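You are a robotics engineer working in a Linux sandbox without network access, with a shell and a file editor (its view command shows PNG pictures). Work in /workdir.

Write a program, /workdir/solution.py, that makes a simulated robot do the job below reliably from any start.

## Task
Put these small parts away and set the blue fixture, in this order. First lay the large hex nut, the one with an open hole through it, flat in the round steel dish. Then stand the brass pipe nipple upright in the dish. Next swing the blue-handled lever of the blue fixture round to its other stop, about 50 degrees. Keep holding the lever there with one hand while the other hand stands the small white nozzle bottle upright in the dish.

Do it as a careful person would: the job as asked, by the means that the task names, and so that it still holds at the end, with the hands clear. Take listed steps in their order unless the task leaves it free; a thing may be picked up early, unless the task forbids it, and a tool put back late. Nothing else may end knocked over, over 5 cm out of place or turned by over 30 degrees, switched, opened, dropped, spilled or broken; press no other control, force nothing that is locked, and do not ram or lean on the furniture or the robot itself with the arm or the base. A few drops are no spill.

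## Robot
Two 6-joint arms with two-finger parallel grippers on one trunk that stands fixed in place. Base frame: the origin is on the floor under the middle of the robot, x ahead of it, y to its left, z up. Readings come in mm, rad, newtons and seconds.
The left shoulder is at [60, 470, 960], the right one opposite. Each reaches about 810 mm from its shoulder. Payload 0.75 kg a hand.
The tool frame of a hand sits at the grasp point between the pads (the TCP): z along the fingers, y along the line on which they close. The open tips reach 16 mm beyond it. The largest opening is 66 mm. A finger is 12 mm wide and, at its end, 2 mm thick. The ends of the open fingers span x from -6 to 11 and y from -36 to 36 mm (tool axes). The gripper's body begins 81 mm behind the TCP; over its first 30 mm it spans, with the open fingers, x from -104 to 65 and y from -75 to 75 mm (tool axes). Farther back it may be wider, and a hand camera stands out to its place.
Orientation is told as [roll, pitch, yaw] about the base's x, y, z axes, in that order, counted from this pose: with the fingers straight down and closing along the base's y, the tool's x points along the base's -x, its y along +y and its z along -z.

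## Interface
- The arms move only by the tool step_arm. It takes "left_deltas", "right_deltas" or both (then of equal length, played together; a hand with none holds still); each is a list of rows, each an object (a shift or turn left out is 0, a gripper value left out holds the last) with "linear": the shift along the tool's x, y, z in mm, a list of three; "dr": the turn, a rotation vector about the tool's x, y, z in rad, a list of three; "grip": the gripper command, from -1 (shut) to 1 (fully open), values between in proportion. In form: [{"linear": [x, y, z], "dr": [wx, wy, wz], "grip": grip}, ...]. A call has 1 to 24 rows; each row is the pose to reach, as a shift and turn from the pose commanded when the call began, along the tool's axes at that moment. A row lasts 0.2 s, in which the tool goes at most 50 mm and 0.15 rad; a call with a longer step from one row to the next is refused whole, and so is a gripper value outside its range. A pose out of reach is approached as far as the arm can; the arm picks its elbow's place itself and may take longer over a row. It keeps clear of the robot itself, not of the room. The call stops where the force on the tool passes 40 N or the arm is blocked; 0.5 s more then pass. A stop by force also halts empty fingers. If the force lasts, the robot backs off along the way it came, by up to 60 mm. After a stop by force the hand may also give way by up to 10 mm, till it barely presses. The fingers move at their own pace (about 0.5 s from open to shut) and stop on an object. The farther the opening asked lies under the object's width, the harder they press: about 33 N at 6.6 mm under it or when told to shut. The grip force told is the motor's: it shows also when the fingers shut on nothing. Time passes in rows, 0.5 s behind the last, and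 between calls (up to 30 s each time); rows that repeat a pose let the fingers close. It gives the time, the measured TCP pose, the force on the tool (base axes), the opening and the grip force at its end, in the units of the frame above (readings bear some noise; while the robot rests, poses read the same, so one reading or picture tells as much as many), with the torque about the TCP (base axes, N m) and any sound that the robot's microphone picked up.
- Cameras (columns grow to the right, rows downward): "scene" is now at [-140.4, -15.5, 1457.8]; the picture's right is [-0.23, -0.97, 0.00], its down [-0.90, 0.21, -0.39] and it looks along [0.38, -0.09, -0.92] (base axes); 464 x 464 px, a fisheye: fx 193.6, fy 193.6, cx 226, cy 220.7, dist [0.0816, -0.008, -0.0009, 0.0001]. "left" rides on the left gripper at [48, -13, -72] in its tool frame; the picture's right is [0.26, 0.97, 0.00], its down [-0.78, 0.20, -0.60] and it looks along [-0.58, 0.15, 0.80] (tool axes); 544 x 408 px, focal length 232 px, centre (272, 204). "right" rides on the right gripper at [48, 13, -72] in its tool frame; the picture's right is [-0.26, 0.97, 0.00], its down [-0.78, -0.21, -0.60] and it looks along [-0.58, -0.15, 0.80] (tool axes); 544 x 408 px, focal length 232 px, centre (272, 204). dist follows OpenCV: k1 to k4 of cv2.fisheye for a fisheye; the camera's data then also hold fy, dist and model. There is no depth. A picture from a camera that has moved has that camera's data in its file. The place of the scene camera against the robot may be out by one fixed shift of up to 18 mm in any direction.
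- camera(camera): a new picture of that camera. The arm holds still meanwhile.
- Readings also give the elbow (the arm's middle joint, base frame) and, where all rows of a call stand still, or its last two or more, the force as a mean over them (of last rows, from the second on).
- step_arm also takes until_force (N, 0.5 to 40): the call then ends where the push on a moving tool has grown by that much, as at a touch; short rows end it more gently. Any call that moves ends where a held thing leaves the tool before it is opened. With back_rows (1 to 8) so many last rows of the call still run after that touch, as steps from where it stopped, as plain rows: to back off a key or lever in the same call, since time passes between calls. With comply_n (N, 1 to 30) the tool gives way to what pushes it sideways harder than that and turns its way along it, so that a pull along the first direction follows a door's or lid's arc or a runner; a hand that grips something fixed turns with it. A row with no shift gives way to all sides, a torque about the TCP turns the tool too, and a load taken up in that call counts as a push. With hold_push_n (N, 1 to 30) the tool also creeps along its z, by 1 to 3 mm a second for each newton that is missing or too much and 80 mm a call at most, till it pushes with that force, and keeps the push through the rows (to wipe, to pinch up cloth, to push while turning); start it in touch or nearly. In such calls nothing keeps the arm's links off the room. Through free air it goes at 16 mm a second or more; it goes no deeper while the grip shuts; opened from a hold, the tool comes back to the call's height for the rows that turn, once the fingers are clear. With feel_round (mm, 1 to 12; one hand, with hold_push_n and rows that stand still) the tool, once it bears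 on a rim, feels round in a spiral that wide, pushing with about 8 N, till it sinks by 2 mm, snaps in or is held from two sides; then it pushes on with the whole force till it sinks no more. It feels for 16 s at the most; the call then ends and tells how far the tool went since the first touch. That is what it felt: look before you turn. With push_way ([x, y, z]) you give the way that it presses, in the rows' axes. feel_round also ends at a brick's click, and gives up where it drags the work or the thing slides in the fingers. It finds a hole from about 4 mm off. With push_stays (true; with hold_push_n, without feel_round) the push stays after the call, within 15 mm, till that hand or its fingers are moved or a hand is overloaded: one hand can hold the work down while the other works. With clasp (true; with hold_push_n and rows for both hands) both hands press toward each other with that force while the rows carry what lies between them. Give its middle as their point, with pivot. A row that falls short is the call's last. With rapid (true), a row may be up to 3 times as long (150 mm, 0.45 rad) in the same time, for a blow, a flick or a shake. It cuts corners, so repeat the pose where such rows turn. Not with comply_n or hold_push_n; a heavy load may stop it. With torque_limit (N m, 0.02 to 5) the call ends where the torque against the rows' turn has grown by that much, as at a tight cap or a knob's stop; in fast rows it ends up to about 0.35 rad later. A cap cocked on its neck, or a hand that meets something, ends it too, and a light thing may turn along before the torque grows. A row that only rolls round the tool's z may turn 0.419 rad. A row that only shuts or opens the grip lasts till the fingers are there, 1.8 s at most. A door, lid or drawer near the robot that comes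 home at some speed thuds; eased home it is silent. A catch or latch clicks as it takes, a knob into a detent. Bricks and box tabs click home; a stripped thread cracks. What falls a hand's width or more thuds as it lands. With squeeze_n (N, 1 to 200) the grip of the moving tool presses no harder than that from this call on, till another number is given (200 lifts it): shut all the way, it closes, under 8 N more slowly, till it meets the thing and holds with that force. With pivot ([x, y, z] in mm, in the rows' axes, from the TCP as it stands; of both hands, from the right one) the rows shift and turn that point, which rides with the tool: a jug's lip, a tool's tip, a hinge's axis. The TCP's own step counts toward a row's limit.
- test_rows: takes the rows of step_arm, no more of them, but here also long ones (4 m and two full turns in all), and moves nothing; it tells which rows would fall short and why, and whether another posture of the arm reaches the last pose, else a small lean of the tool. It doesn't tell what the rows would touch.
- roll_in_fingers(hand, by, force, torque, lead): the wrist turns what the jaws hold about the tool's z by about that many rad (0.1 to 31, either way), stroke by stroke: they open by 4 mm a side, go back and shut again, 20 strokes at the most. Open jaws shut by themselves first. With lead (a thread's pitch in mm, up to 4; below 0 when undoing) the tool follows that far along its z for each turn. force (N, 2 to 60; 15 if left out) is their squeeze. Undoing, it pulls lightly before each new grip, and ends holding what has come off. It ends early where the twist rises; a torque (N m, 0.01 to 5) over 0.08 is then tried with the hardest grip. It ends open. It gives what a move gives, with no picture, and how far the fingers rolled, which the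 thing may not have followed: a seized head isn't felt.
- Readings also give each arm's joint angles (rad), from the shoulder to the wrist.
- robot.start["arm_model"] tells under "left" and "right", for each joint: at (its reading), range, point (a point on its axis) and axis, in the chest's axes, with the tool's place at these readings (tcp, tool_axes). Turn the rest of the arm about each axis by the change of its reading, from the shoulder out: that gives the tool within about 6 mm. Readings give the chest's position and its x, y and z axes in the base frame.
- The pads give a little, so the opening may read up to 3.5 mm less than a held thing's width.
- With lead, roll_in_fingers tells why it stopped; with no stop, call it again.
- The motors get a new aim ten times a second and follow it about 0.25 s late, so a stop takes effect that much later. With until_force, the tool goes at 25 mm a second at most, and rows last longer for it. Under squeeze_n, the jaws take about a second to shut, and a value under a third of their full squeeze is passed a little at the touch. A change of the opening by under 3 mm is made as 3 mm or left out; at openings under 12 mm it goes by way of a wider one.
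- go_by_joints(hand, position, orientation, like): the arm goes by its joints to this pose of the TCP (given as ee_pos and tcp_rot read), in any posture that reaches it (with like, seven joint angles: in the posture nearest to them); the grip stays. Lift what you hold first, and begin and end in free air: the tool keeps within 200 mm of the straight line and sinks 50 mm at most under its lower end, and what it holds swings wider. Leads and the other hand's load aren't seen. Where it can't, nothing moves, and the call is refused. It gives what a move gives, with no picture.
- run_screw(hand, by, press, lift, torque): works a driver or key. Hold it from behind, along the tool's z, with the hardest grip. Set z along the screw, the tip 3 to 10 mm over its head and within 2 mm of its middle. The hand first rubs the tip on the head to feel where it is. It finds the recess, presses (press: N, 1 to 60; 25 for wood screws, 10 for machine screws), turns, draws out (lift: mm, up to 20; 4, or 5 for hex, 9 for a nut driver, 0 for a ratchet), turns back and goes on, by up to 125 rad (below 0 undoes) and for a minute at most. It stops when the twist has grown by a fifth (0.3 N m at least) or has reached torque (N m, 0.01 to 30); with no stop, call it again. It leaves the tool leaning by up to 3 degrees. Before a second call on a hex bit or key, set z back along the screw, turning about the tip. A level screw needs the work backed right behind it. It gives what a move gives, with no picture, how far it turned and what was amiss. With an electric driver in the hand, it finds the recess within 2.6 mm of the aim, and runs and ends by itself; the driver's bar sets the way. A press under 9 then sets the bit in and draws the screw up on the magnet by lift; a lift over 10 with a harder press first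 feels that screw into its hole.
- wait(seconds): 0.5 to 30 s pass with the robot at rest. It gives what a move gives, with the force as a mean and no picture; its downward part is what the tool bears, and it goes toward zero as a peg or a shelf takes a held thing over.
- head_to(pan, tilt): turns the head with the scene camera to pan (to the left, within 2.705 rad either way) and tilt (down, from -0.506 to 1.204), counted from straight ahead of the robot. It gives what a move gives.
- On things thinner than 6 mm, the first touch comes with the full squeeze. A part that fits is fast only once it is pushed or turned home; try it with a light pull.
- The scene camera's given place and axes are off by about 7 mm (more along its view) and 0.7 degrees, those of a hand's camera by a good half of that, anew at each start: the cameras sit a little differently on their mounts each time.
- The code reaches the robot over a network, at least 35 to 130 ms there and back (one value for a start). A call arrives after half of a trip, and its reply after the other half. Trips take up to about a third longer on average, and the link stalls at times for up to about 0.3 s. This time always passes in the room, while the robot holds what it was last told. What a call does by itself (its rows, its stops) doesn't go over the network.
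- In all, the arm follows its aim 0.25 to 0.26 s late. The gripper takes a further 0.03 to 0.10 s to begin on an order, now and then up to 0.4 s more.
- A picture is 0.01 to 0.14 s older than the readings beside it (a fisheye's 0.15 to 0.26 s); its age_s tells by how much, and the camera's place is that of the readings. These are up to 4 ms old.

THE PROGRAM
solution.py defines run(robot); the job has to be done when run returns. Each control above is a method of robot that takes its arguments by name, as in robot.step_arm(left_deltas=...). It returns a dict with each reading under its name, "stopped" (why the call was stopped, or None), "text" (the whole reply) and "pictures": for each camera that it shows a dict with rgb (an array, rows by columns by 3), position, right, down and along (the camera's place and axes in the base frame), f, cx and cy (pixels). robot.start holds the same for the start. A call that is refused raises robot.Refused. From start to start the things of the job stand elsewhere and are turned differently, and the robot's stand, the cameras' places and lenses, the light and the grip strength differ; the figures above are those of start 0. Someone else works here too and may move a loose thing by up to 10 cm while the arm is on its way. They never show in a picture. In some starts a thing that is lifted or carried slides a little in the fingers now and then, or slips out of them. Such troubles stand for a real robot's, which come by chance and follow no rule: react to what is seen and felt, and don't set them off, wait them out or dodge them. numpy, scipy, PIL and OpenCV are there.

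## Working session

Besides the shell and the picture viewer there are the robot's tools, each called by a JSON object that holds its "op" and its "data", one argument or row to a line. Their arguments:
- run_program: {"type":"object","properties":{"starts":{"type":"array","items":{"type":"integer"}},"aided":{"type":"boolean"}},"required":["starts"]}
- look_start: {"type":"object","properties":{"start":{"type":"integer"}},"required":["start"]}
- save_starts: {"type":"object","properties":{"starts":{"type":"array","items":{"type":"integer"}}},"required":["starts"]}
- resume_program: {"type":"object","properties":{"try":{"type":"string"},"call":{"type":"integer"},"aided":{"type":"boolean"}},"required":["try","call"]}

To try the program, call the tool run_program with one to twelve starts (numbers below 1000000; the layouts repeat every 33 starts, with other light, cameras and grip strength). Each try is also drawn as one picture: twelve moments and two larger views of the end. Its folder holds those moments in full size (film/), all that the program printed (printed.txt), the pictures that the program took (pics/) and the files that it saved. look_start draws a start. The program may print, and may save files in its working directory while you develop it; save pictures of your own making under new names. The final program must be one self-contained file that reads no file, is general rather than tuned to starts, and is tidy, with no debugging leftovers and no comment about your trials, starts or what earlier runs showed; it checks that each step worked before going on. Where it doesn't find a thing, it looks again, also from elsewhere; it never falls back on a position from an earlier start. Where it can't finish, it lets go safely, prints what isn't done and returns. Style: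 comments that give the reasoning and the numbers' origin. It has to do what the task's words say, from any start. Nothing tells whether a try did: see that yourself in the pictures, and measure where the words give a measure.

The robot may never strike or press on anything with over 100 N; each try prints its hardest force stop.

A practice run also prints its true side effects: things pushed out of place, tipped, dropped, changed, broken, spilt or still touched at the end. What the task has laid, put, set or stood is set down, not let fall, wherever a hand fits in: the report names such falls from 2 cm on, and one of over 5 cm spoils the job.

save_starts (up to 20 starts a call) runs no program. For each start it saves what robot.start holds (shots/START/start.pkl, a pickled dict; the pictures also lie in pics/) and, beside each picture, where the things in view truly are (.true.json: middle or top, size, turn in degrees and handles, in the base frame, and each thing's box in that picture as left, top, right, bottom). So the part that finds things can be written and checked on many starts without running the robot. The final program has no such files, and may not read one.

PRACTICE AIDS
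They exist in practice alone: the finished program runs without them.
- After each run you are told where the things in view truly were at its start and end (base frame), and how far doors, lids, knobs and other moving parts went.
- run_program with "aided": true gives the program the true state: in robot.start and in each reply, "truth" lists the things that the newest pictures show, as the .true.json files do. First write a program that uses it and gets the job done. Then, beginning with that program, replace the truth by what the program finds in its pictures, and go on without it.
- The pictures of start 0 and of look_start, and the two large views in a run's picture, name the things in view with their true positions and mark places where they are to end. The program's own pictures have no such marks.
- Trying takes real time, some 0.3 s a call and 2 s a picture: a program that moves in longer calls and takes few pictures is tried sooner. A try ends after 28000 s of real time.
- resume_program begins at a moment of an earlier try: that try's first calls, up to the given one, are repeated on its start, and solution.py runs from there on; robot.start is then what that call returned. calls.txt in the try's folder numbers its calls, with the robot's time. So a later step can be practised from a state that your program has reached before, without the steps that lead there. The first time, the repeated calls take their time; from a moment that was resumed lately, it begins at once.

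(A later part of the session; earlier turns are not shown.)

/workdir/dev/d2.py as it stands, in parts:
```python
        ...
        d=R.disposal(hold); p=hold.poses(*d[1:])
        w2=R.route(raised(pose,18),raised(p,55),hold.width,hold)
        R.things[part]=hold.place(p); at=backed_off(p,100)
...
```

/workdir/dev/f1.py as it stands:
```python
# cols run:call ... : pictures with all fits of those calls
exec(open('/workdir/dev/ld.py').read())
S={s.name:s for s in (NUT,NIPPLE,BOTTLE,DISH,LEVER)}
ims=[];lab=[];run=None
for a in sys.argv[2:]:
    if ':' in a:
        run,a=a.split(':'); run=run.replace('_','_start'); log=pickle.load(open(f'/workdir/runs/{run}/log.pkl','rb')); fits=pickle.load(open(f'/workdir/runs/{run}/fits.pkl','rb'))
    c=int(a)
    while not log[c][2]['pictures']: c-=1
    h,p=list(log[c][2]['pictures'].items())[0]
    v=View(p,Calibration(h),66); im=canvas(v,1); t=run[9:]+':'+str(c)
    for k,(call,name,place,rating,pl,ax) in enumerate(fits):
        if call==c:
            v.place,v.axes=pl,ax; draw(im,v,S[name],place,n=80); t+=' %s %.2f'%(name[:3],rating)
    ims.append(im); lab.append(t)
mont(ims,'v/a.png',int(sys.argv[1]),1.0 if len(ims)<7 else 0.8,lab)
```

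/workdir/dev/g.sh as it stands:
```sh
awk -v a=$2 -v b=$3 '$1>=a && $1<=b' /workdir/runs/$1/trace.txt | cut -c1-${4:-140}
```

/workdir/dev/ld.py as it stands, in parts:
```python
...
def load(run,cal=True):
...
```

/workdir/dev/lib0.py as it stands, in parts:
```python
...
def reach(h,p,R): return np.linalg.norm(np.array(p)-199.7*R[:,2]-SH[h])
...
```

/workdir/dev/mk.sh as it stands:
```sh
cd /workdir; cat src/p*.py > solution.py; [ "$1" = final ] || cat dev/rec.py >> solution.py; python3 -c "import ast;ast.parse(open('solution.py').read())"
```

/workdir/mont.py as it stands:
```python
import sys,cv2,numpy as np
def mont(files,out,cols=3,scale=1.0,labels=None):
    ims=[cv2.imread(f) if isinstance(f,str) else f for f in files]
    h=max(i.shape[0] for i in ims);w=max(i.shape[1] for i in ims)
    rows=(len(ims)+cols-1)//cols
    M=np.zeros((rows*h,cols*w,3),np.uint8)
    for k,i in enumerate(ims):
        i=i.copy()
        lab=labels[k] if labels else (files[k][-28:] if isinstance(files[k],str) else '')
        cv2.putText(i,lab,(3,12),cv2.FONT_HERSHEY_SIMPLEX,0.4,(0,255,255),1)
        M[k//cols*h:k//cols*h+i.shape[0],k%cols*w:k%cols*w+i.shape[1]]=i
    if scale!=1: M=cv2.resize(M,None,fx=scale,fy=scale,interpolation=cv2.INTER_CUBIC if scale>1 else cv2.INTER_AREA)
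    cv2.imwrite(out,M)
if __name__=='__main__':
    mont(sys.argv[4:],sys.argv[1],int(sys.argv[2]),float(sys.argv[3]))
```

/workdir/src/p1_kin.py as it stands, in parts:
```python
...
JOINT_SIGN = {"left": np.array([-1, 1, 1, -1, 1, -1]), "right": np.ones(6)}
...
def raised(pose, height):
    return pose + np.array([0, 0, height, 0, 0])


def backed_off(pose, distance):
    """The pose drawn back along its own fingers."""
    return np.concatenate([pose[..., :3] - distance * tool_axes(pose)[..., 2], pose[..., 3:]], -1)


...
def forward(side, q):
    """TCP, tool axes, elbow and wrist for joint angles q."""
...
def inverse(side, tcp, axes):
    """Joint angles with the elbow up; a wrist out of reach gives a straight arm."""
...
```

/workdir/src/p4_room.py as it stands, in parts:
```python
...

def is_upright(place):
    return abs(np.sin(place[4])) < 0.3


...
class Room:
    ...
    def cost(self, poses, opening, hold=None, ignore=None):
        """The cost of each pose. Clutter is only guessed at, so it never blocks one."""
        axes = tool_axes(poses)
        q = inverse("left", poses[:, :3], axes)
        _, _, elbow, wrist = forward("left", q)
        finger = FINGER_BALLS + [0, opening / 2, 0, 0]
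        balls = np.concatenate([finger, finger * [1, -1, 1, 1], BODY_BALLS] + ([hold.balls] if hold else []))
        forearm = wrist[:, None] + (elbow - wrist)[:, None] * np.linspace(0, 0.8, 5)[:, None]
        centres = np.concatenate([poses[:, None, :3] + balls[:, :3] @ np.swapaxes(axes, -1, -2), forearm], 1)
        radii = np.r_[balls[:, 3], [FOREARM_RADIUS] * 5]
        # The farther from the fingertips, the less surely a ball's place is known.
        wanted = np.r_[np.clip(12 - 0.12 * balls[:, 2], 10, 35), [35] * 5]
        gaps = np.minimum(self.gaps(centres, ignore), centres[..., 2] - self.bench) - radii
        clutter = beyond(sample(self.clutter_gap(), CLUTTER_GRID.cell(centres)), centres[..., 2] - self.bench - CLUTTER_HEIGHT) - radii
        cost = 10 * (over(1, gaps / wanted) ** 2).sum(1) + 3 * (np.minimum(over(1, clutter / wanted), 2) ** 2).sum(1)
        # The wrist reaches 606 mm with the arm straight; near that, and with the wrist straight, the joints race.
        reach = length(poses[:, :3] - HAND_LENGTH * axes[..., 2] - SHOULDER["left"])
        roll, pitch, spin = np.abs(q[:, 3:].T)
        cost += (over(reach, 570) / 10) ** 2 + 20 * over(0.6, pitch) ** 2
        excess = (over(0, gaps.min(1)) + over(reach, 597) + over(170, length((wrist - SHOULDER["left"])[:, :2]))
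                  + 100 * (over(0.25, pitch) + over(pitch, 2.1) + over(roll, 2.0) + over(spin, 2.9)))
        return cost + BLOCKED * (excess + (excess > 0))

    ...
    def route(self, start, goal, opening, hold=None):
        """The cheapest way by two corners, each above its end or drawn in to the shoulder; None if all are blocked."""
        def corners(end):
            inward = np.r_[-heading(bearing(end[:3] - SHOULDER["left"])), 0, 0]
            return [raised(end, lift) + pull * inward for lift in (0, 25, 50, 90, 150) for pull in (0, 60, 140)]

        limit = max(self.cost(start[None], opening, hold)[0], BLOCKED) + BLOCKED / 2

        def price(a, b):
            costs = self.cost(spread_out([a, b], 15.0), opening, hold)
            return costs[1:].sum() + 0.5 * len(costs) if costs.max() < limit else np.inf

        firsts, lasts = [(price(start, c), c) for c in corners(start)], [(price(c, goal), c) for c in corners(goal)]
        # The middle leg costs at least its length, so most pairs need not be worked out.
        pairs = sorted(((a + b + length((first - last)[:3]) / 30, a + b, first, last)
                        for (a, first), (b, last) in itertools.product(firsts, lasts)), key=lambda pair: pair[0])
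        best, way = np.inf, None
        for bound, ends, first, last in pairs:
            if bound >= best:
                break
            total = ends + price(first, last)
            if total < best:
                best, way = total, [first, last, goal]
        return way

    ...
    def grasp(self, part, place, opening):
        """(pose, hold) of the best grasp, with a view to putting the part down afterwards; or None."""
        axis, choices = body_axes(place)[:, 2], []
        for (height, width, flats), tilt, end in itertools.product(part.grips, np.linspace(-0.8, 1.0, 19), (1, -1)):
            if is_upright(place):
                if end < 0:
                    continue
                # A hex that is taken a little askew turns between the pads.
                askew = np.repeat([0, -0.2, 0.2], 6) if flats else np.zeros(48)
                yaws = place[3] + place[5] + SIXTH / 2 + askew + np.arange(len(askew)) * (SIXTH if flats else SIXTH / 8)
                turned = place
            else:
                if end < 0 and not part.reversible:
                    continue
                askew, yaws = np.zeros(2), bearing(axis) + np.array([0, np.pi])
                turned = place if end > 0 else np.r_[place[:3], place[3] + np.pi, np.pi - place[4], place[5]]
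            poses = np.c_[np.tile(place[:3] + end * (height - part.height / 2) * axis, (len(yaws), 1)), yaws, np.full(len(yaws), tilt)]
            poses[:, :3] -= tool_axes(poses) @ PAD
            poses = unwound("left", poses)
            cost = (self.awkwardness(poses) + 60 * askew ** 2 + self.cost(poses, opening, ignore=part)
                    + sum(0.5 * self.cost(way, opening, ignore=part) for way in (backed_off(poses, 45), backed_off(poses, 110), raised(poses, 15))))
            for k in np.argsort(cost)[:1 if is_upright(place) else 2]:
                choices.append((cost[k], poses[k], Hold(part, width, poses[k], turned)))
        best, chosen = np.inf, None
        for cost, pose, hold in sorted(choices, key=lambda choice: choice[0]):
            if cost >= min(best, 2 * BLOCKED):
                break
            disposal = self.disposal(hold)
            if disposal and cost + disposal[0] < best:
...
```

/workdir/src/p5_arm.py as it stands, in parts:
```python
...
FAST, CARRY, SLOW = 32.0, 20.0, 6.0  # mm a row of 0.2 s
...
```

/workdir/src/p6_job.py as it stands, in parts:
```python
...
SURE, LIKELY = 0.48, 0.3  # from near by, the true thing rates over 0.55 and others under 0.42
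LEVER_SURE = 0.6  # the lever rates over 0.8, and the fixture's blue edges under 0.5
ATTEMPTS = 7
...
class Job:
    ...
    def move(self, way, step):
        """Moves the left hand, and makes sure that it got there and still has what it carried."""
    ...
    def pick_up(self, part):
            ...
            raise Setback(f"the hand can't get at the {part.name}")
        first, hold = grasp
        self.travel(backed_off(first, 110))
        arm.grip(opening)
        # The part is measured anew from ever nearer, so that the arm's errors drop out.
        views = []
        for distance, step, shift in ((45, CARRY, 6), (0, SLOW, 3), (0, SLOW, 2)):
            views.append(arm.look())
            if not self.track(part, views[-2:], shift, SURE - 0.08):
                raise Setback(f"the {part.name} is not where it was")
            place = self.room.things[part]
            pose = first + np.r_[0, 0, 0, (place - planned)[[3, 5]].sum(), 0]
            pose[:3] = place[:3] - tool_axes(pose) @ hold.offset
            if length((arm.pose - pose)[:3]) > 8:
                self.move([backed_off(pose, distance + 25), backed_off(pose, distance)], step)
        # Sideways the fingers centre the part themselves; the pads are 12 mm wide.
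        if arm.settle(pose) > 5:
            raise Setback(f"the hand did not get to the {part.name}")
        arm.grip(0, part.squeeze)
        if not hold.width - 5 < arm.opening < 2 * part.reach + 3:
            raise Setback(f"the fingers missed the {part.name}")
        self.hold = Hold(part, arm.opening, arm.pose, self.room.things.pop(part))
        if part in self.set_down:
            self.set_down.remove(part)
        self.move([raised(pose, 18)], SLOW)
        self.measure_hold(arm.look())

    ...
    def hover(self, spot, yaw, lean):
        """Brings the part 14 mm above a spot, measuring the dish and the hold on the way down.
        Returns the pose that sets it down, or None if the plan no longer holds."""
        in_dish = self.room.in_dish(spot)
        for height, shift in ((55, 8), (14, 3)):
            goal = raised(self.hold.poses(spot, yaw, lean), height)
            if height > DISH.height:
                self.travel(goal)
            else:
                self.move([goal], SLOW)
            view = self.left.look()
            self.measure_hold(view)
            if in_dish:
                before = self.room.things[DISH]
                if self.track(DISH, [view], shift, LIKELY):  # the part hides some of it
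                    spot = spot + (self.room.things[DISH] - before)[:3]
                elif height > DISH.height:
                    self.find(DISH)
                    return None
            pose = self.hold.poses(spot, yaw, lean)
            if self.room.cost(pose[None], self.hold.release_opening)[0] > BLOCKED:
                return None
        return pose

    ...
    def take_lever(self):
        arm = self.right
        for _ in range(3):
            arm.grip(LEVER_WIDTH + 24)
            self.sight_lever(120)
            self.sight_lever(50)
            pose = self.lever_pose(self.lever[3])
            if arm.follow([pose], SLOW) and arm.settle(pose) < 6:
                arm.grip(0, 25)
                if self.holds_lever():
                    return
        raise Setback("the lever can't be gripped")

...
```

```bash
cd /workdir && cat > dev/h1.py <<'E'
exec(open('/workdir/dev/ld.py').read())
run,h,a,b=sys.argv[1],sys.argv[2],int(sys.argv[3]),int(sys.argv[4])
log=pickle.load(open(f'/workdir/runs/{run}/log.pkl','rb'))
rd=lambda r:np.array(r[h+'_joint angles'])[[0,1,3,4,5,6]]*JOINT_SIGN[h]
p,ax=forward(h,rd(log[0][2]))[:2]
for i,(n,k,r) in enumerate(log):
    if n!='step_arm' or h+'_deltas' not in k: continue
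    row=k[h+'_deltas'][-1]; p=p+ax@row['linear']; ax=ax@Rotation.from_rotvec(row['dr']).as_matrix()
    q=rd(r)
    if r.get('stopped'): p,ax=forward(h,q)[:2]
    if a<=i<=b: print(i,len(k[h+'_deltas']),'cmd-read',p-forward(h,q)[0],'dq',(inverse(h,p,ax)-q)*1000,'F',r[h+'_force'],r[h+'_torque'],r[h+'_width'],(r.get('stopped') or '')[:20])
E
python3 dev/h1.py 012_start4 right 85 99; python3 dev/h1.py 012_start2 right 85 99;  python3 dev/h1.py 012_start13 right 90 104
```

```text
85 6 cmd-read [ 0.2 -2.6 -5.6] dq [ -0.6   8.1   6.  -11.4  -4.7   5.2] F [3.8, 1.7, 7.1] [-0.18, 0.36, -0.02] 52.1 
87 9 cmd-read [ 0.2 -4.  -5.3] dq [  0.1   6.    9.8 -21.4  -9.9   8.2] F [4.2, 2.1, 6.0] [-0.03, 0.45, -0.06] 52.1 
88 4 cmd-read [-0.2 -4.1 -5.3] dq [  0.1   6.    9.8 -21.4  -7.9  10.2] F [-0.5, 1.3, 7.1] [-0.1, 0.35, -0.09] 25.2 
89 24 cmd-read [ 2.3  6.7 -1.4] dq [ 14.3  11.2 -14.4 -11.8  -5.3 -19.9] F [-25.0, -10.9, -0.3] [-0.08, 0.22, -0.35] 24.9 
90 24 cmd-read [ 0.4  6.8 -1.3] dq [ 13.4   4.   -2.2  -7.9 -12.4 -22.7] F [-29.9, -14.4, -3.4] [0.2, -0.42, -0.34] 24.9 
91 2 cmd-read [ 0.3  8.6 -1.4] dq [ 16.5   9.8 -12.7  -8.4  -4.7 -33.1] F [-26.8, -12.6, -1.4] [-0.33, 0.23, -0.49] 24.9 
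92 3 cmd-read [ 0.2  7.1 -1.1] dq [ 14.5   7.9 -10.3  -9.5  -4.5 -23.7] F [-30.0, -14.3, -3.0] [-0.15, -0.52, -0.43] 24.9 
93 3 cmd-read [-0.1  8.2 -1.8] dq [ 14.7  10.4 -12.7  -4.5  -3.6 -33.1] F [-28.1, -14.6, -2.4] [0.21, 0.07, -0.42] 24.9 
94 3 cmd-read [-0.3  9.  -1.3] dq [ 17.    9.3 -12.1  -7.5  -4.9 -35.2] F [-28.9, -15.3, -2.7] [0.18, 0.13, -0.44] 24.9 
95 3 cmd-read [-1.   7.6 -1.7] dq [ 15.4  -0.4   7.5  -8.4 -18.4 -27.2] F [-33.0, -16.3, -3.4] [0.24, -0.45, -0.46] 24.9 
96 3 cmd-read [0. 0. 0.] dq [-0.  0. -0.  0.  0.  0.] F [-6.4, -2.2, -1.4] [0.02, -0.22, -0.05] 25.2 stopped in row 3 (ri
97 1 cmd-read [-1.6  5.8 10.7] dq [  9.5 -23.7  10.4   2.2  -8.4 -13.8] F [30.7, 9.8, 2.5] [-0.05, 0.53, -0.32] 25.2 
98 1 cmd-read [-1.   3.9  0.6] dq [  6.5   2.5  -6.6   1.    3.6 -12.8] F [22.8, 7.6, 7.5] [0.08, 0.58, -0.15] 25.2 
99 2 cmd-read [-1.6  7.1  0.8] dq [ 10.2   4.7 -11.6   6.1   5.2 -34.7] F [-26.9, -15.4, -7.8] [0.26, -0.38, -0.47] 25.2 
85 6 cmd-read [-0.6 -2.  -5.5] dq [  3.9   9.6   3.2 -19.5   0.2  11.3] F [4.2, 0.8, 7.4] [-0.15, 0.44, 0.0] 52.0 
87 9 cmd-read [-0.7 -3.8 -5.4] dq [  2.6   9.4   3.9 -26.4  -1.2  11. ] F [4.3, 2.3, 6.9] [-0.01, 0.47, -0.1] 52.0 
88 4 cmd-read [-2.  -4.  -2.7] dq [  0.6   5.4   0.9 -20.4  10.8  11. ] F [-0.9, -0.7, 1.1] [0.09, -0.25, 0.14] 24.5 
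89 24 cmd-read [2.5 6.2 0.9] dq [ 14.8   6.  -13.  -12.6  -2.4 -19.9] F [-21.4, -7.4, 0.1] [0.0, 0.1, -0.36] 24.5 
90 24 cmd-read [0.1 7.5 0.5] dq [ 15.3   2.8  -6.5  -7.   -2.7 -30.7] F [0.4, -4.0, 3.4] [-0.08, 0.61, -0.45] 24.5 
91 1 cmd-read [0.2 8.1 0.5] dq [ 17.5   5.2 -10.8 -10.2   0.4 -32.6] F [-12.7, -6.6, 0.7] [-0.61, 0.27, -0.67] 24.5 
92 3 cmd-read [-0.   8.9  0.4] dq [ 18.2   8.3 -16.3  -8.1   5.9 -40.9] F [-22.7, -10.0, -3.0] [0.07, 0.07, -0.56] 24.5 
93 3 cmd-read [-0.1 10.   0. ] dq [ 18.9   8.8 -15.8  -4.9   3.2 -46.1] F [-17.3, -9.1, -1.0] [-0.01, 0.58, -0.65] 24.5 
94 3 cmd-read [-0.1 10.   0.2] dq [ 19.7   8.8 -16.4  -7.6   3.4 -43.2] F [-18.9, -9.1, -2.1] [0.0, 0.63, -0.63] 24.5 
95 3 cmd-read [-0.5 10.4 -0.4] dq [ 19.7  10.1 -16.9  -5.3   4.3 -47.1] F [-20.1, -10.6, -0.9] [-0.06, 0.6, -0.61] 24.5 
96 3 cmd-read [-1.2 11.3 -0.2] dq [ 21.7   8.8 -15.2  -5.9   4.  -53.9] F [-28.5, -12.9, -2.8] [-0.1, -0.56, -0.92] 24.5 
97 3 cmd-read [-1.2 16.8  0.8] dq [ 28.8   4.8 -10.4   0.5  -9.6 -71.5] F [-23.5, -14.2, 0.3] [-0.04, -0.06, -1.08] 25.0 
98 1 cmd-read [1.2 5.7 9.7] dq [ 14.5 -15.4  -2.8 -16.2  -6.6  -4.7] F [-1.6, -3.3, -4.0] [0.02, 0.35, -0.19] 25.0 
99 2 cmd-read [0.6 9.  9.7] dq [ 18.6 -12.8  -7.6 -11.   -3.4 -30.6] F [-14.0, -8.5, -5.3] [0.34, -0.38, -0.53] 25.0 
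90 6 cmd-read [ 0.5 -3.3 -3.7] dq [  0.5   3.2   9.1 -18.6  -7.9  13.2] F [2.8, 2.4, 5.8] [0.01, 0.35, -0.02] 52.0 
92 9 cmd-read [-1.1 -3.4 -4.5] dq [ -0.9   2.5  12.3 -13.5  -7.3  13.6] F [2.3, 1.7, 4.7] [-0.18, 0.26, 0.04] 52.0 
93 4 cmd-read [-0.7 -2.2 -2.9] dq [  1.1   0.5  10.3 -13.5  -7.3  11.6] F [-11.2, -2.6, 3.1] [0.21, -0.46, 0.18] 25.0 
94 24 cmd-read [3.8 3.6 0.4] dq [  9.    7.1 -12.2 -14.7  -9.  -12.7] F [-24.1, -9.2, 0.0] [-0.13, 0.01, -0.27] 24.8 
95 24 cmd-read [ 2.2  6.2 -0.2] dq [ 11.7   7.8 -12.2  -9.5  -9.1 -24.7] F [-17.4, -8.7, 1.1] [-0.16, 0.44, -0.43] 24.7 
96 2 cmd-read [1.7 5.8 0.3] dq [ 10.8   0.6  -0.7  -8.1 -17.2 -16.1] F [-13.5, -6.9, 2.3] [-0.4, 0.22, -0.38] 24.7 
97 3 cmd-read [2.1 6.  1.2] dq [ 11.9   2.6  -7.  -11.2 -13.1 -20.7] F [-30.8, -13.4, -2.3] [-0.22, -0.51, -0.41] 24.7 
98 3 cmd-read [1.8 6.1 1. ] dq [ 11.1   2.   -5.3  -8.2 -14.3 -26. ] F [-30.3, -14.6, -2.2] [0.31, -0.31, -0.29] 24.7 
99 3 cmd-read [1.7 6.5 0.8] dq [ 11.4   1.8  -4.5  -7.2 -15.7 -25.2] F [-31.6, -16.1, -2.2] [0.33, -0.32, -0.28] 24.7 
100 3 cmd-read [1.8 7.6 1.3] dq [ 12.9  -1.1  -0.5  -7.  -22.3 -32.2] F [-33.7, -16.5, -1.3] [0.2, -0.37, -0.47] 24.7 
101 3 cmd-read [0. 0. 0.] dq [-0.  0. -0.  0.  0. -0.] F [0.7, 0.7, 2.1] [-0.08, -0.02, -0.09] 25.0 stopped in row 3 (ri
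102 2 cmd-read [-0.1  7.2 12. ] dq [  9.8 -15.5  -9.5   4.9   1.6 -13.2] F [12.4, 4.1, -1.3] [-0.04, -0.17, -0.22] 25.0 
103 1 cmd-read [-0.6  4.2  0.4] dq [  6.8   5.7 -12.    0.9   6.6  -9.2] F [-9.4, -6.0, -2.0] [0.21, -0.23, -0.2] 24.8 
104 2 cmd-read [-0.8  7.2  0. ] dq [ 10.5   8.1 -15.1   3.9   4.1 -31.1] F [-25.6, -12.6, -7.2] [0.23, -0.32, -0.52] 24.8 
```

```bash
cd /workdir && sed -i 's/arm.grip(0, 25)/arm.grip(0, 16)  # light, so that the pads can creep along it as it turns/' src/p6_job.py; sh dev/g.sh 012_start6 52 92 150; python3 dev/f1.py 2 012_6:58 60 70 72
```

```text
52 t88   move [381.5 375.1 1025.9 | -16 11] err [ 1.3 -0.8 -1.1] w 65.5
53 t88 look_at [406.3 367.7 898.5] [382.8 374.3 1024.8 | -16 12]
53 t88   track dish 0.70/0.70 [406.7 368.4 900.1 | 0 0 0] d [0.4 0.7 1.6] true [406.0, 365.0, 901.0] y-162.0 t0 
53 t88   track nut 0.65/0.65 [432.4 390.1 890.7 | 32 0 18] d [ 1.2 -0.9 -1. ] true [430.0, 386.0, 892.0] y-160.0 t0 
54 t98   move [672.7 352.9 1010.1 | -11 34] err [ 0.1  5.6 -5.8] w 65.5
55 t98 look_at [744.8 339.1 902.8] [672.8 358.5 1004.3 | -10 34]
55 t98   match nipple upright 0.74 [747.8 340.9 901.6 | 0 0 12] true [747.0, 334.0, 903.0] y100.0 t0 
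55 t98 GRASP nipple ('[743.6 342.3 926.1 | -18 46]', 20, 'cost 0.0', 'disp 2.0')
56 t102   move [668.8 367.2 1002.7 | -18 46] err [1.5 0.4 3. ] w 65.5
57 t103   grip left 51 -> 51.7 0.0
58 t103   track nipple 0.47/0.71 [749.9 341.0 900.5 | 0 0 12] d [ 2.1  0.1 -1.2] true [747.0, 334.0, 903.0] y100.0 t0 
59 t105   move [715.0 352.4 956.3 | -18 46] err [-0.2  0.4 -2.1] w 51.7
60 t105   track nipple -0.01/-0.00 [749.9 340.8 900.4 | 0 0 9] d [ 0.  -0.2 -0.1] true [750.0, 270.0, 903.0] y101.0 t0 
60 t105 SETBACK the nipple is not where it was
62 t108   grip left 52 -> 51.7 0.2
64 t112   move [677.7 354.5 1007.8 | -11 34] err [1.4 0.1 0.7] w 51.7
65 t112 look_at [749.9 341.  900.5] [679.1 354.6 1008.5 | -10 34]
65 t112   match nipple upright 0.54 [751.6 277.7 902.5 | 0 0 14] true [750.0, 270.0, 903.0] y101.0 t0 
65 t112 GRASP nipple ('[747.2 280.4 926.4 | -31 52]', 20, 'cost 0.0', 'disp 3.1')
66 t116   move [673.2 324.6 994.8 | -31 52] err [-0.1  2.6  3.5] w 51.7
67 t118   grip left 51 -> 51.7 0.1
68 t118   track nipple 0.44/0.65 [754.0 276.2 900.8 | 0 0 11] d [ 2.4 -1.5 -1.6] true [750.0, 270.0, 903.0] y101.0 t0 
69 t120   move [720.3 298.5 952.7 | -34 52] err [ 0.2  0.6 -1. ] w 51.7
70 t120   track nipple 0.43/0.65 [753.7 276.1 900.5 | 0 0 12] d [-0.3 -0.  -0.3] true [750.0, 270.0, 903.0] y101.0 t0 
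71 t122   move [749.4 279.0 924.4 | -33 52] err [ 0.9  0.  -0.4] w 51.7
72 t122   track nipple 0.34/0.32 [753.8 276.1 900.5 | 0 0 11] d [ 0.1  0.  -0. ] true [750.0, 270.0, 903.0] y101.0 t0 
72 t122 SETBACK the nipple is not where it was
74 t124   grip left 52 -> 51.7 0.0
76 t130   move [683.0 295.9 1007.8 | -16 34] err [-0.7 -1.1 -0.8] w 51.7
77 t130 look_at [753.7 276.1 900.5] [682.4 294.8 1007.0 | -16 34]
77 t130   match nipple upright 0.66 [753.2 276.7 901.3 | 0 0 14] true [750.0, 270.0, 903.0] y101.0 t0 
77 t130 GRASP nipple ('[748.0 276.8 925.2 | -1 52]', 20, 'cost 0.0', 'disp 3.1')
78 t134   move [661.8 278.4 993.6 | -1 52] err [-1.1  0.9 -0. ] w 51.7
79 t135   grip left 51 -> 51.7 0.0
80 t135   track nipple 0.55/0.82 [753.7 276.1 900.6 | 0 0 11] d [ 0.5 -0.6 -0.7] true [750.0, 270.0, 903.0] y101.0 t0 
81 t137   move [713.3 278.8 952.6 | -4 52] err [ 0.4  1.3 -0.8] w 51.7
82 t137   track nipple 0.49/0.74 [754.0 276.3 900.6 | 0 0 11] d [0.3 0.2 0. ] true [750.0, 270.0, 903.0] y101.0 t0 
83 t140   move [748.9 276.7 924.6 | -4 52] err [ 0.5  0.3 -0.3] w 51.7
84 t140   track nipple 0.46/0.69 [754.1 276.5 900.8 | 0 0 11] d [0.1 0.2 0.2] true [750.0, 270.0, 903.0] y101.0 t0 
84 t140   settle left 0.6 [0.1 0.1 0.6] lead [ -2.7 -29.1   4.9  -3.8  -6.9  -7.8]
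85 t142   grip left 0 -> 19.1 25.3
86 t143   move [749.0 276.9 942.7 | -4 52] err [-0.5 -2.1 -6.3] w 19.1
87 t143   measure_hold nipple 0.47/0.71 [752.6 274.3 914.1 | -4 4 16] d [-0.3  0.9  0.3] true [749.0, 267.0, 917.0] y102.0 t1 
87 t143   hold [16.9  0.2 17.9] slant 55.0 tilt 50.7
89 t149   move [409.8 335.1 985.2 | 24 55] err [-2.5  1.3  1.1] w 19.1
90 t149   measure_hold nipple 0.42/0.63 [413.5 338.3 962.5 | 25 1 15] d [ 0.8 -0.7  0.6] true [410.0, 334.0, 964.0] y130.0 t4 
90 t149   hold [16.9 -0.7 18.6] slant 55.8 tilt 55.2
90 t149   track dish 0.49/0.49 [408.1 368.7 898.7 | 0 0 0] d [ 1.4  0.3 -1.4] true [406.0, 365.0, 901.0] y-162.0 t0 
91 t152   move [410.0 335.9 943.1 | 24 56] err [-2.1  1.9  0.7] w 19.1
92 t152   measure_hold nipple 0.43/0.64 [413.3 339.2 921.3 | 25 -2 16] d [-1.2 -0.1  0.6] true [411.0, 335.0, 922.0] y130.0 t4 
92 t152   hold [16.9 -0.7 18.6] slant 55.8 tilt 55.5
92 t152   track dish 0.47/0.47 [406.8 368.2 898.4 | 0 0 0] d [-1.2 -0.6 -0.2] true [406.0, 365.0, 901.0] y-162.0 t0 
92 t152 HOVER [408.8 335.3 928.9 | 24 56] cost 1.4
```

View /workdir/v/a.png

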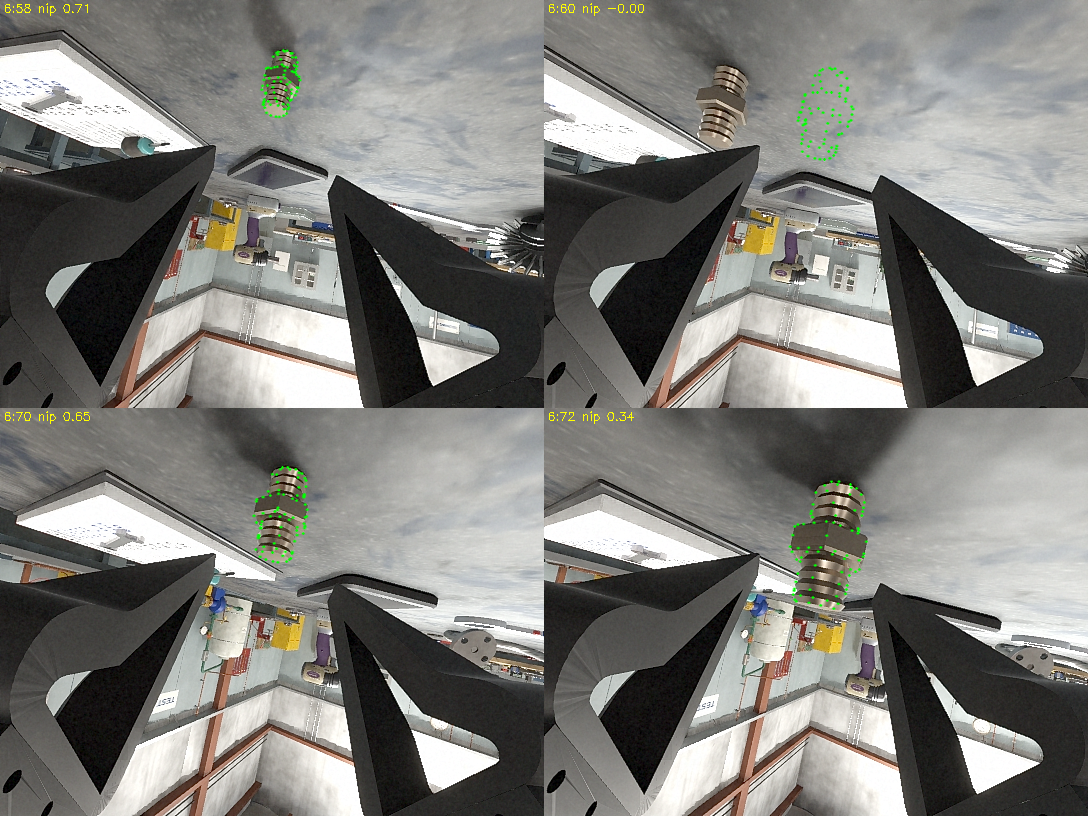

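```bash
cd /workdir && python3 - <<'E'
f='src/p6_job.py'
s=open(f).read()
s=s.replace("shift, SURE - 0.08):","shift, STILL_THERE):").replace("shift, LIKELY):  # the part hides some of it","shift, STILL_THERE):")
s=s.replace("LEVER_SURE = 0.6","STILL_THERE = 0.24  # half hidden by the fingers a thing still rates 0.3, and the place that it has left under 0.1\nLEVER_SURE = 0.6")
open(f,'w').write(s)
E
python3 dev/d2.py; cat dev/d3.py; cat dev/lay.py | head -30
```

```text
0 nut -23/17 w32 c6 d5 h55 | nip -7/11 w20 c0 d1 h55 | bot -68/40 w28 c2 d6 h98 3s
1 nut -6/17 w32 c6 d5 h55 | nip -21/29 w20 c0 d0 h55 | bot -68/52 w28 c4 d11 h98 3s
2 nut 17/23 w32 c6 d5 h64 | nip -10/11 w20 c0 d0 h55 | bot -68/34 w28 c0 d1 h124 3s
3 nut -28/23 w32 c10 d5 h55 | nip -16/29 w20 c0 d2 h55 | bot -68/52 w28 c4 d15 h98 2s
4 nut -42/0 w32 c5 d5 h80 | nip -4/23 w20 c0 d2 h64 | bot -60/23 w28 c0 d3 h123 3s
7 nut -32/-6 w32 c5 d5 h55 | nip 2/40 w20 c0 d3 h80 | bot -68/52 w28 c4 d15 h98 3s
8 nut -33/0 w32 c5 d5 h55 | nip 16/46 w20 c0 d3 h80 | bot -68/52 w28 c4 d15 h98 3s
9 nut -27/17 w32 c6 d5 h55 | nip 2/11 w20 c0 d1 h55 | bot -68/34 w28 c0 d4 h124 3s
10 nut -25/0 w32 c5 d5 h55 | nip 1/11 w20 c0 d1 h55 | bot -68/34 w28 c0 d4 h124 3s
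11 nut -5/0 w32 c5 d5 h55 | nip -2/46 w20 c0 d2 h80 | bot -68/46 w28 c0 d5 h98 3s
12 nut -35/40 w32 c7 d18 h80 | nipple NOGRASP | bot -68/52 w28 c4 d7 h189 3s
13 nut -33/6 w32 c6 d6 h55 | nip -4/52 w20 c2 d6 h205 | bot -60/23 w28 c0 d13 h123 3s
14 nut 9/-6 w32 c5 d5 h55 | nip 49/46 w20 c1 d3 h55 | bot -68/34 w28 c0 d4 h124 3s
16 nut 3/29 w32 c7 d6 h64 | nip 33/52 w20 c0 d3 h64 | bot -68/52 w28 c4 d10 h189 3s
18 nut -4/6 w32 c6 d5 h55 | nip 49/57 w20 c2 d8 h64 | bot -60/23 w28 c0 d3 h123 3s
19 nut 8/34 w32 c11 d9 h55 | nip 11/34 w20 c0 d1 h80 | bot -68/46 w28 c0 d5 h124 2s
20 nut -6/23 w32 c7 d5 h104 | nip 2/11 w20 c0 d0 h55 | bot -60/23 w28 c0 d0 h123 2s
21 nut 3/-6 w32 c5 d5 h55 | nip -13/40 w20 c0 d3 h80 | bot -68/34 w28 c0 d4 h124 3s
22 nut -28/0 w32 c5 d5 h64 | nip -6/34 w20 c0 d2 h80 | bot -68/34 w28 c0 d4 h124 3s
23 nut -5/11 w32 c6 d5 h55 | nip -11/29 w20 c0 d2 h80 | bot -60/40 w28 c0 d6 h98 3s
24 nut -9/17 w32 c6 d5 h55 | nip -5/11 w20 c0 d1 h55 | bot -68/40 w28 c2 d6 h98 2s
26 nut -18/11 w32 c6 d5 h55 | nip -10/11 w20 c0 d1 h55 | bot -68/40 w28 c2 d6 h124 3s
27 nut 21/11 w32 c6 d5 h55 | nip 13/34 w20 c0 d2 h80 | bot -60/23 w28 c0 d3 h123 3s
28 nut 31/29 w32 c9 d6 h55 | nip 26/46 w20 c2 d2 h80 | bot -68/52 w28 c4 d11 h149 3s
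29 nut 14/0 w32 c5 d5 h55 | nip -11/17 w20 c0 d1 h55 | bot -60/23 w28 c0 d3 h123 3s
30 nut 11/17 w32 c6 d5 h80 | nip -4/40 w20 c0 d3 h64 | bot -68/34 w28 c0 d4 h98 3s
31 nut -38/-6 w32 c5 d5 h55 | nip -8/57 w20 c6 d8 h205 | bot -68/40 w28 c2 d6 h124 3s
32 nut 1/11 w32 c6 d5 h64 | nip -3/11 w20 c0 d1 h55 | bot -60/23 w28 c0 d3 h123 3s
exec(open('/workdir/dev/ld.py').read())
exec(open('/workdir/dev/lay.py').read().split("if __name__")[0])
for s in (12,31,13,8,17):
  th=layouts()[s]; o=np.r_[np.array(th['bottle']['centre'][:2])-[340,-150],0]
  R=Room(Calibration('left')); R.roughness[:]=0
  R.add_driver(np.r_[np.array([613,547,901])+o,0,0,np.radians(-22)])
  c=np.array(th['nipple']['centre'],float)
  print(s,c)
  res=[]
  for yaw in range(-20,80,3):
   for tilt in range(30,82,3):
    for tip in (9,13):
     for roll in (0,):
      p=np.r_[c+[0,0,16],np.radians([yaw,tilt])]; A=tool_axes(p); p[:3]-=A@[3,0,tip]
      q=inverse('left',p[:3],A); _,_,el,wr=forward('left',q)
      f=FINGER_BALLS+[0,18,0,0]; balls=np.concatenate([f,f*[1,-1,1,1],BODY_BALLS])
      C=np.r_[p[:3]+balls[:,:3]@A.T,wr+(el-wr)*np.linspace(0,.8,5)[:,None]]; r=np.r_[balls[:,3],[42]*5]
      g=R.gaps(C)-r; b=(C[:,2]-880-r).min(); reach=length(p[:3]-HAND_LENGTH*A[:,2]-SHOULDER['left'])
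      res.append((min(g.min(),b,(604-reach)*2),yaw,tilt,tip,round(g.min(),1),g.argmin(),round(b,1),round(reach),round(q[4],2)))
  for r in sorted(res)[::-1][:5]: print('  ',np.array(r))
import json,glob,pickle,numpy as np
def layouts():
    out=[]
    for s in range(33):
        th={}
        for f in glob.glob(f'/workdir/shots/{s}/pics/*.true.json'):
            for t in json.load(open(f))['things']: th[t['name'].split()[-1]]=t
        out.append(th)
    return out
if __name__=='__main__':
    for s,th in enumerate(layouts()):
        o=np.array(th['bottle']['centre'][:2])-[340,-150]; plug=np.array([654,441])+o; dr=np.array([604,551])+o
        g=lambda n:np.array(th[n]['centre'][:2]) if n in th else np.array([np.nan]*2)
        d=lambda a,b:np.linalg.norm(a-b).round()
        print(s,o,'dish',g('dish'),'nut',g('nut'),'nip',g('nipple'),'plug-nut/nip',d(plug,g('nut')),d(plug,g('nipple')),'nut-nip',d(g('nut'),g('nipple')),'drv',d(dr,g('nut')),d(dr,g('nipple')),'dish-',d(g('dish'),g('nut')),d(g('dish'),g('nipple')))
```

```bash
cd /workdir && python3 dev/lay.py | sed 's/  */ /g' | cut -c1-150; python3 dev/d3.py
```

```text
0 [0. 0.] dish [374. 110.] nut [629. 281.] nip [576. 388.] plug-nut/nip 162.0 94.0 nut-nip 119.0 drv 271.0 165.0 dish- 307.0 344.0
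1 [ 0. -50.] dish [361. 27.] nut [559. 392.] nip [666. 267.] plug-nut/nip 95.0 125.0 nut-nip 165.0 drv 118.0 242.0 dish- 415.0 388.0
2 [ 0. 50.] dish [385. 279.] nut [682. 413.] nip [550. 393.] plug-nut/nip 83.0 143.0 nut-nip 134.0 drv 204.0 215.0 dish- 326.0 201.0
3 [ 0. -50.] dish [361. 181.] nut [668. 322.] nip [667. 262.] plug-nut/nip 70.0 130.0 nut-nip 60.0 drv 190.0 247.0 dish- 338.0 317.0
4 [ 0. 100.] dish [391. 417.] nut [539. 354.] nip [676. 434.] plug-nut/nip 220.0 109.0 nut-nip 159.0 drv 304.0 229.0 dish- 161.0 286.0
5 [ 0. 50.] dish [369. 350.] nut [521. 286.] nip [nan nan] plug-nut/nip 244.0 nan nut-nip nan drv 326.0 nan dish- 165.0 nan
6 [ 0. 50.] dish [406. 365.] nut [nan nan] nip [747. 334.] plug-nut/nip nan 182.0 nut-nip nan drv nan 303.0 dish- nan 342.0
7 [ 0. -50.] dish [359. 91.] nut [525. 343.] nip [726. 346.] plug-nut/nip 138.0 85.0 nut-nip 201.0 drv 177.0 197.0 dish- 302.0 447.0
8 [ 0. -50.] dish [351. 220.] nut [508. 270.] nip [750. 387.] plug-nut/nip 190.0 96.0 nut-nip 269.0 drv 250.0 185.0 dish- 165.0 433.0
9 [ 0. 50.] dish [377. 272.] nut [640. 375.] nip [558. 461.] plug-nut/nip 117.0 101.0 nut-nip 119.0 drv 229.0 147.0 dish- 282.0 262.0
10 [ 0. 50.] dish [365. 242.] nut [515. 305.] nip [574. 461.] plug-nut/nip 232.0 85.0 nut-nip 167.0 drv 309.0 143.0 dish- 163.0 303.0
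11 [0. 0.] dish [365. 101.] nut [563. 384.] nip [741. 315.] plug-nut/nip 107.0 153.0 nut-nip 191.0 drv 172.0 273.0 dish- 345.0 433.0
12 [ 0. -50.] dish [473. 253.] nut [706. 205.] nip [774. 453.] plug-nut/nip 193.0 135.0 nut-nip 257.0 drv 313.0 177.0 dish- 238.0 361.0
13 [ 0. 100.] dish [377. 177.] nut [543. 348.] nip [797. 445.] plug-nut/nip 223.0 172.0 nut-nip 272.0 drv 309.0 282.0 dish- 238.0 498.0
14 [ 0. 50.] dish [360. 310.] nut [540. 458.] nip [708. 492.] plug-nut/nip 119.0 54.0 nut-nip 171.0 drv 157.0 151.0 dish- 233.0 393.0
15 [ 0. -50.] dish [441. 264.] nut [604. 381.] nip [nan nan] plug-nut/nip 51.0 nan nut-nip nan drv 120.0 nan dish- 201.0 nan
16 [ 0. -50.] dish [456. 269.] nut [657. 206.] nip [733. 391.] plug-nut/nip 185.0 79.0 nut-nip 200.0 drv 300.0 170.0 dish- 211.0 303.0
17 [ 0. 50.] dish [419. 373.] nut [nan nan] nip [809. 433.] plug-nut/nip nan 165.0 nut-nip nan drv nan 265.0 dish- nan 395.0
18 [ 0. 100.] dish [370. 336.] nut [605. 490.] nip [749. 574.] plug-nut/nip 71.0 101.0 nut-nip 167.0 drv 161.0 164.0 dish- 281.0 448.0
19 [0. 0.] dish [368. 111.] nut [725. 334.] nip [712. 400.] plug-nut/nip 128.0 71.0 nut-nip 67.0 drv 248.0 186.0 dish- 421.0 449.0
20 [ 0. 100.] dish [370. 396.] nut [697. 437.] nip [624. 455.] plug-nut/nip 113.0 91.0 nut-nip 75.0 drv 233.0 197.0 dish- 330.0 261.0
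21 [ 0. 50.] dish [366. 215.] nut [506. 461.] nip [739. 357.] plug-nut/nip 151.0 159.0 nut-nip 255.0 drv 171.0 279.0 dish- 283.0 399.0
22 [ 0. 50.] dish [385. 311.] nut [553. 343.] nip [718. 357.] plug-nut/nip 179.0 148.0 nut-nip 166.0 drv 263.0 269.0 dish- 171.0 336.0
23 [50. 50.] dish [455. 208.] nut [620. 423.] nip [691. 347.] plug-nut/nip 108.0 145.0 nut-nip 104.0 drv 181.0 257.0 dish- 271.0 274.0
24 [0. 0.] dish [366. 139.] nut [636. 318.] nip [539. 400.] plug-nut/nip 124.0 122.0 nut-nip 127.0 drv 235.0 164.0 dish- 324.0 313.0
25 [ 0. 50.] dish [362. 170.] nut [nan nan] nip [nan nan] plug-nut/nip nan nan nut-nip nan drv nan nan dish- nan nan
26 [0. 0.] dish [373. 253.] nut [619. 300.] nip [547. 377.] plug-nut/nip 145.0 125.0 nut-nip 105.0 drv 251.0 183.0 dish- 250.0 214.0
27 [ 0. 100.] dish [373. 206.] nut [610. 473.] nip [711. 512.] plug-nut/nip 81.0 64.0 nut-nip 108.0 drv 178.0 175.0 dish- 357.0 456.0
28 [ 0. -50.] dish [375. 116.] nut [647. 339.] nip [750. 402.] plug-nut/nip 52.0 97.0 nut-nip 121.0 drv 168.0 176.0 dish- 352.0 472.0
29 [ 0. 100.] dish [354. 263.] nut [564. 405.] nip [631. 393.] plug-nut/nip 163.0 150.0 nut-nip 68.0 drv 249.0 259.0 dish- 254.0 306.0
30 [ 0. 50.] dish [461. 371.] nut [654. 360.] nip [754. 431.] plug-nut/nip 131.0 117.0 nut-nip 123.0 drv 246.0 227.0 dish- 193.0 299.0
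31 [0. 0.] dish [371. 206.] nut [475. 366.] nip [819. 389.] plug-nut/nip 194.0 173.0 nut-nip 345.0 drv 226.0 269.0 dish- 191.0 484.0
32 [ 0. 100.] dish [367. 210.] nut [631. 465.] nip [551. 420.] plug-nut/nip 79.0 159.0 nut-nip 92.0 drv 188.0 237.0 dish- 367.0 279.0
12 [774. 453. 903.]
   [ 11.3  37.   54.    9.   11.3  29.   30.  598.    1. ]
   [ 10.9  34.   51.    9.   10.9  29.   30.  598.    1. ]
   [ 10.9  37.   54.   13.   10.9  29.   32.4 597.    1. ]
   [  9.7  31.   48.    9.   11.1  29.   29.9 599.    1. ]
   [  9.3  31.   48.   13.    9.3  29.   32.6 597.    1. ]
31 [819. 389. 903.]
   [ 26.5   7.   60.   13.   71.   29.   26.5 591.    0.5]
   [ 26.5   4.   60.   13.   70.   29.   26.5 588.    0.5]
   [ 26.5   1.   60.   13.   65.9  35.   26.5 586.    0.4]
   [ 26.5  -2.   60.   13.   58.2  35.   26.5 585.    0.4]
   [ 26.5  -5.   60.   13.   50.5  35.   26.5 585.    0.4]
13 [797. 445. 903.]
   [ 32.5  10.   51.   13.   96.   24.   32.5 586.    0.6]
   [ 32.5   7.   51.   13.   93.9  24.   32.5 584.    0.6]
   [ 32.5   4.   51.   13.   92.2  24.   32.5 583.    0.6]
   [ 32.5   1.   51.   13.   90.8  24.   32.5 582.    0.6]
   [ 32.5  -2.   51.   13.   89.8  24.   32.5 582.    0.6]
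8 [750. 387. 903.]
   [ 32.4  34.   54.   13.   34.9  33.   32.4 583.    1. ]
   [ 32.1  31.   54.   13.   32.1  33.   32.4 577.    0.9]
   [ 32.   37.   57.   13.   40.9  33.   32.  586.    1. ]
   [ 32.   34.   57.   13.   37.8  33.   32.  578.    0.9]
   [ 32.   31.   57.   13.   34.7  33.   32.  571.    0.9]
17 [809. 433. 903.]
   [ 32.4   4.   54.   13.   72.4  35.   32.4 588.    0.6]
   [ 32.4   1.   54.   13.   64.7  35.   32.4 586.    0.5]
   [ 32.4  -2.   54.   13.   56.9  35.   32.4 586.    0.5]
   [ 32.4  -5.   54.   13.   49.2  35.   32.4 586.    0.5]
   [ 32.4  -8.   54.   13.   41.4  35.   32.4 587.    0.5]
```

```bash
cd /workdir && sed -i 's/over(reach, 597)/over(reach, 601)/; s/np.linspace(-0.8, 1.0, 19)/np.linspace(-0.8, 1.1, 39)/' src/p4_room.py && python3 dev/d2.py 12 31 13 18 1 && sh dev/mk.sh
```

```text
1 nut -6/20 w32 c6 d5 h55 | nip -21/26 w20 c0 d0 h55 | bot -68/54 w28 c1 d14 h148 5s
12 nut -35/37 w32 c9 d13 h80 | nip NOWAY110 36/60 w20 c20 d8  | bot -68/54 w28 c1 d14 h148 4s
13 nut -33/14 w32 c6 d5 h55 | nip -11/54 w20 c1 d7 h205 | bot -60/23 w28 c0 d3 h123 4s
18 nut -4/6 w32 c6 d5 h55 | nip 49/57 w20 c2 d8 h64 | bot -60/23 w28 c0 d3 h123 4s
31 nut -38/-9 w32 c5 d5 h55 | nip -0/57 w20 c6 d8 h205 | bot -68/43 w28 c0 d7 h98 4s
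```

```bash
cd /workdir && python3 - <<'E'
def sub(f,a,b):
    s=open(f).read(); assert s.count(a)==1,(f,a,s.count(a)); open(f,'w').write(s.replace(a,b))
f='src/p4_room.py'
sub(f,'''        """The cheapest way by two corners, each above its end or drawn in to the shoulder; None if all are blocked."""
''','''        """The cheapest way by two corners, each above its end and drawn in to the shoulder or back
        along the fingers; None if all are blocked."""
''')
sub(f,'''            return [raised(end, lift) + pull * inward for lift in (0, 25, 50, 90, 150) for pull in (0, 60, 140)]
''','''            return ([raised(end, lift) + pull * inward for lift in (0, 25, 50, 90, 150) for pull in (0, 60, 140)]
                    + [backed_off(end, distance) for distance in (60, 120, 200)])
''')
sub(f,"backed_off(poses, 110), raised(poses, 15))))","backed_off(poses, 110), lifted(poses))))")
sub(f,'''def is_upright(place):''','''def lifted(pose):
    """The pose that just lifts a part; drawing back a little keeps a stretched arm within its reach."""
    return backed_off(raised(pose, 12), 10)


def is_upright(place):''')
sub('src/p6_job.py',"self.move([raised(pose, 18)], SLOW)","self.move([lifted(pose)], SLOW)")
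sub('dev/d2.py',"raised(pose,18)","lifted(pose)")
E
python3 dev/d2.py 12 31 13 18 1 && sh dev/mk.sh
```

```text
1 nut -6/20 w32 c6 d5 h55 | nip -21/26 w20 c0 d0 h80 | bot -68/54 w28 c1 d14 h133 5s
12 nut -35/37 w32 c9 d13 h63 | nip 44/63 w27 c33 d119 h105 | bot -68/52 w28 c4 d7 h223 5s
13 nut -33/14 w32 c6 d5 h55 | nip -4/52 w20 c2 d7 h205 | bot -60/23 w28 c0 d3 h127 5s
18 nut -4/6 w32 c6 d5 h55 | nip 49/57 w20 c2 d8 h78 | bot -60/23 w28 c0 d3 h102 5s
31 nut -38/-9 w32 c5 d5 h55 | nip -0/57 w20 c6 d8 h205 | bot -68/43 w28 c0 d7 h100 5s
```

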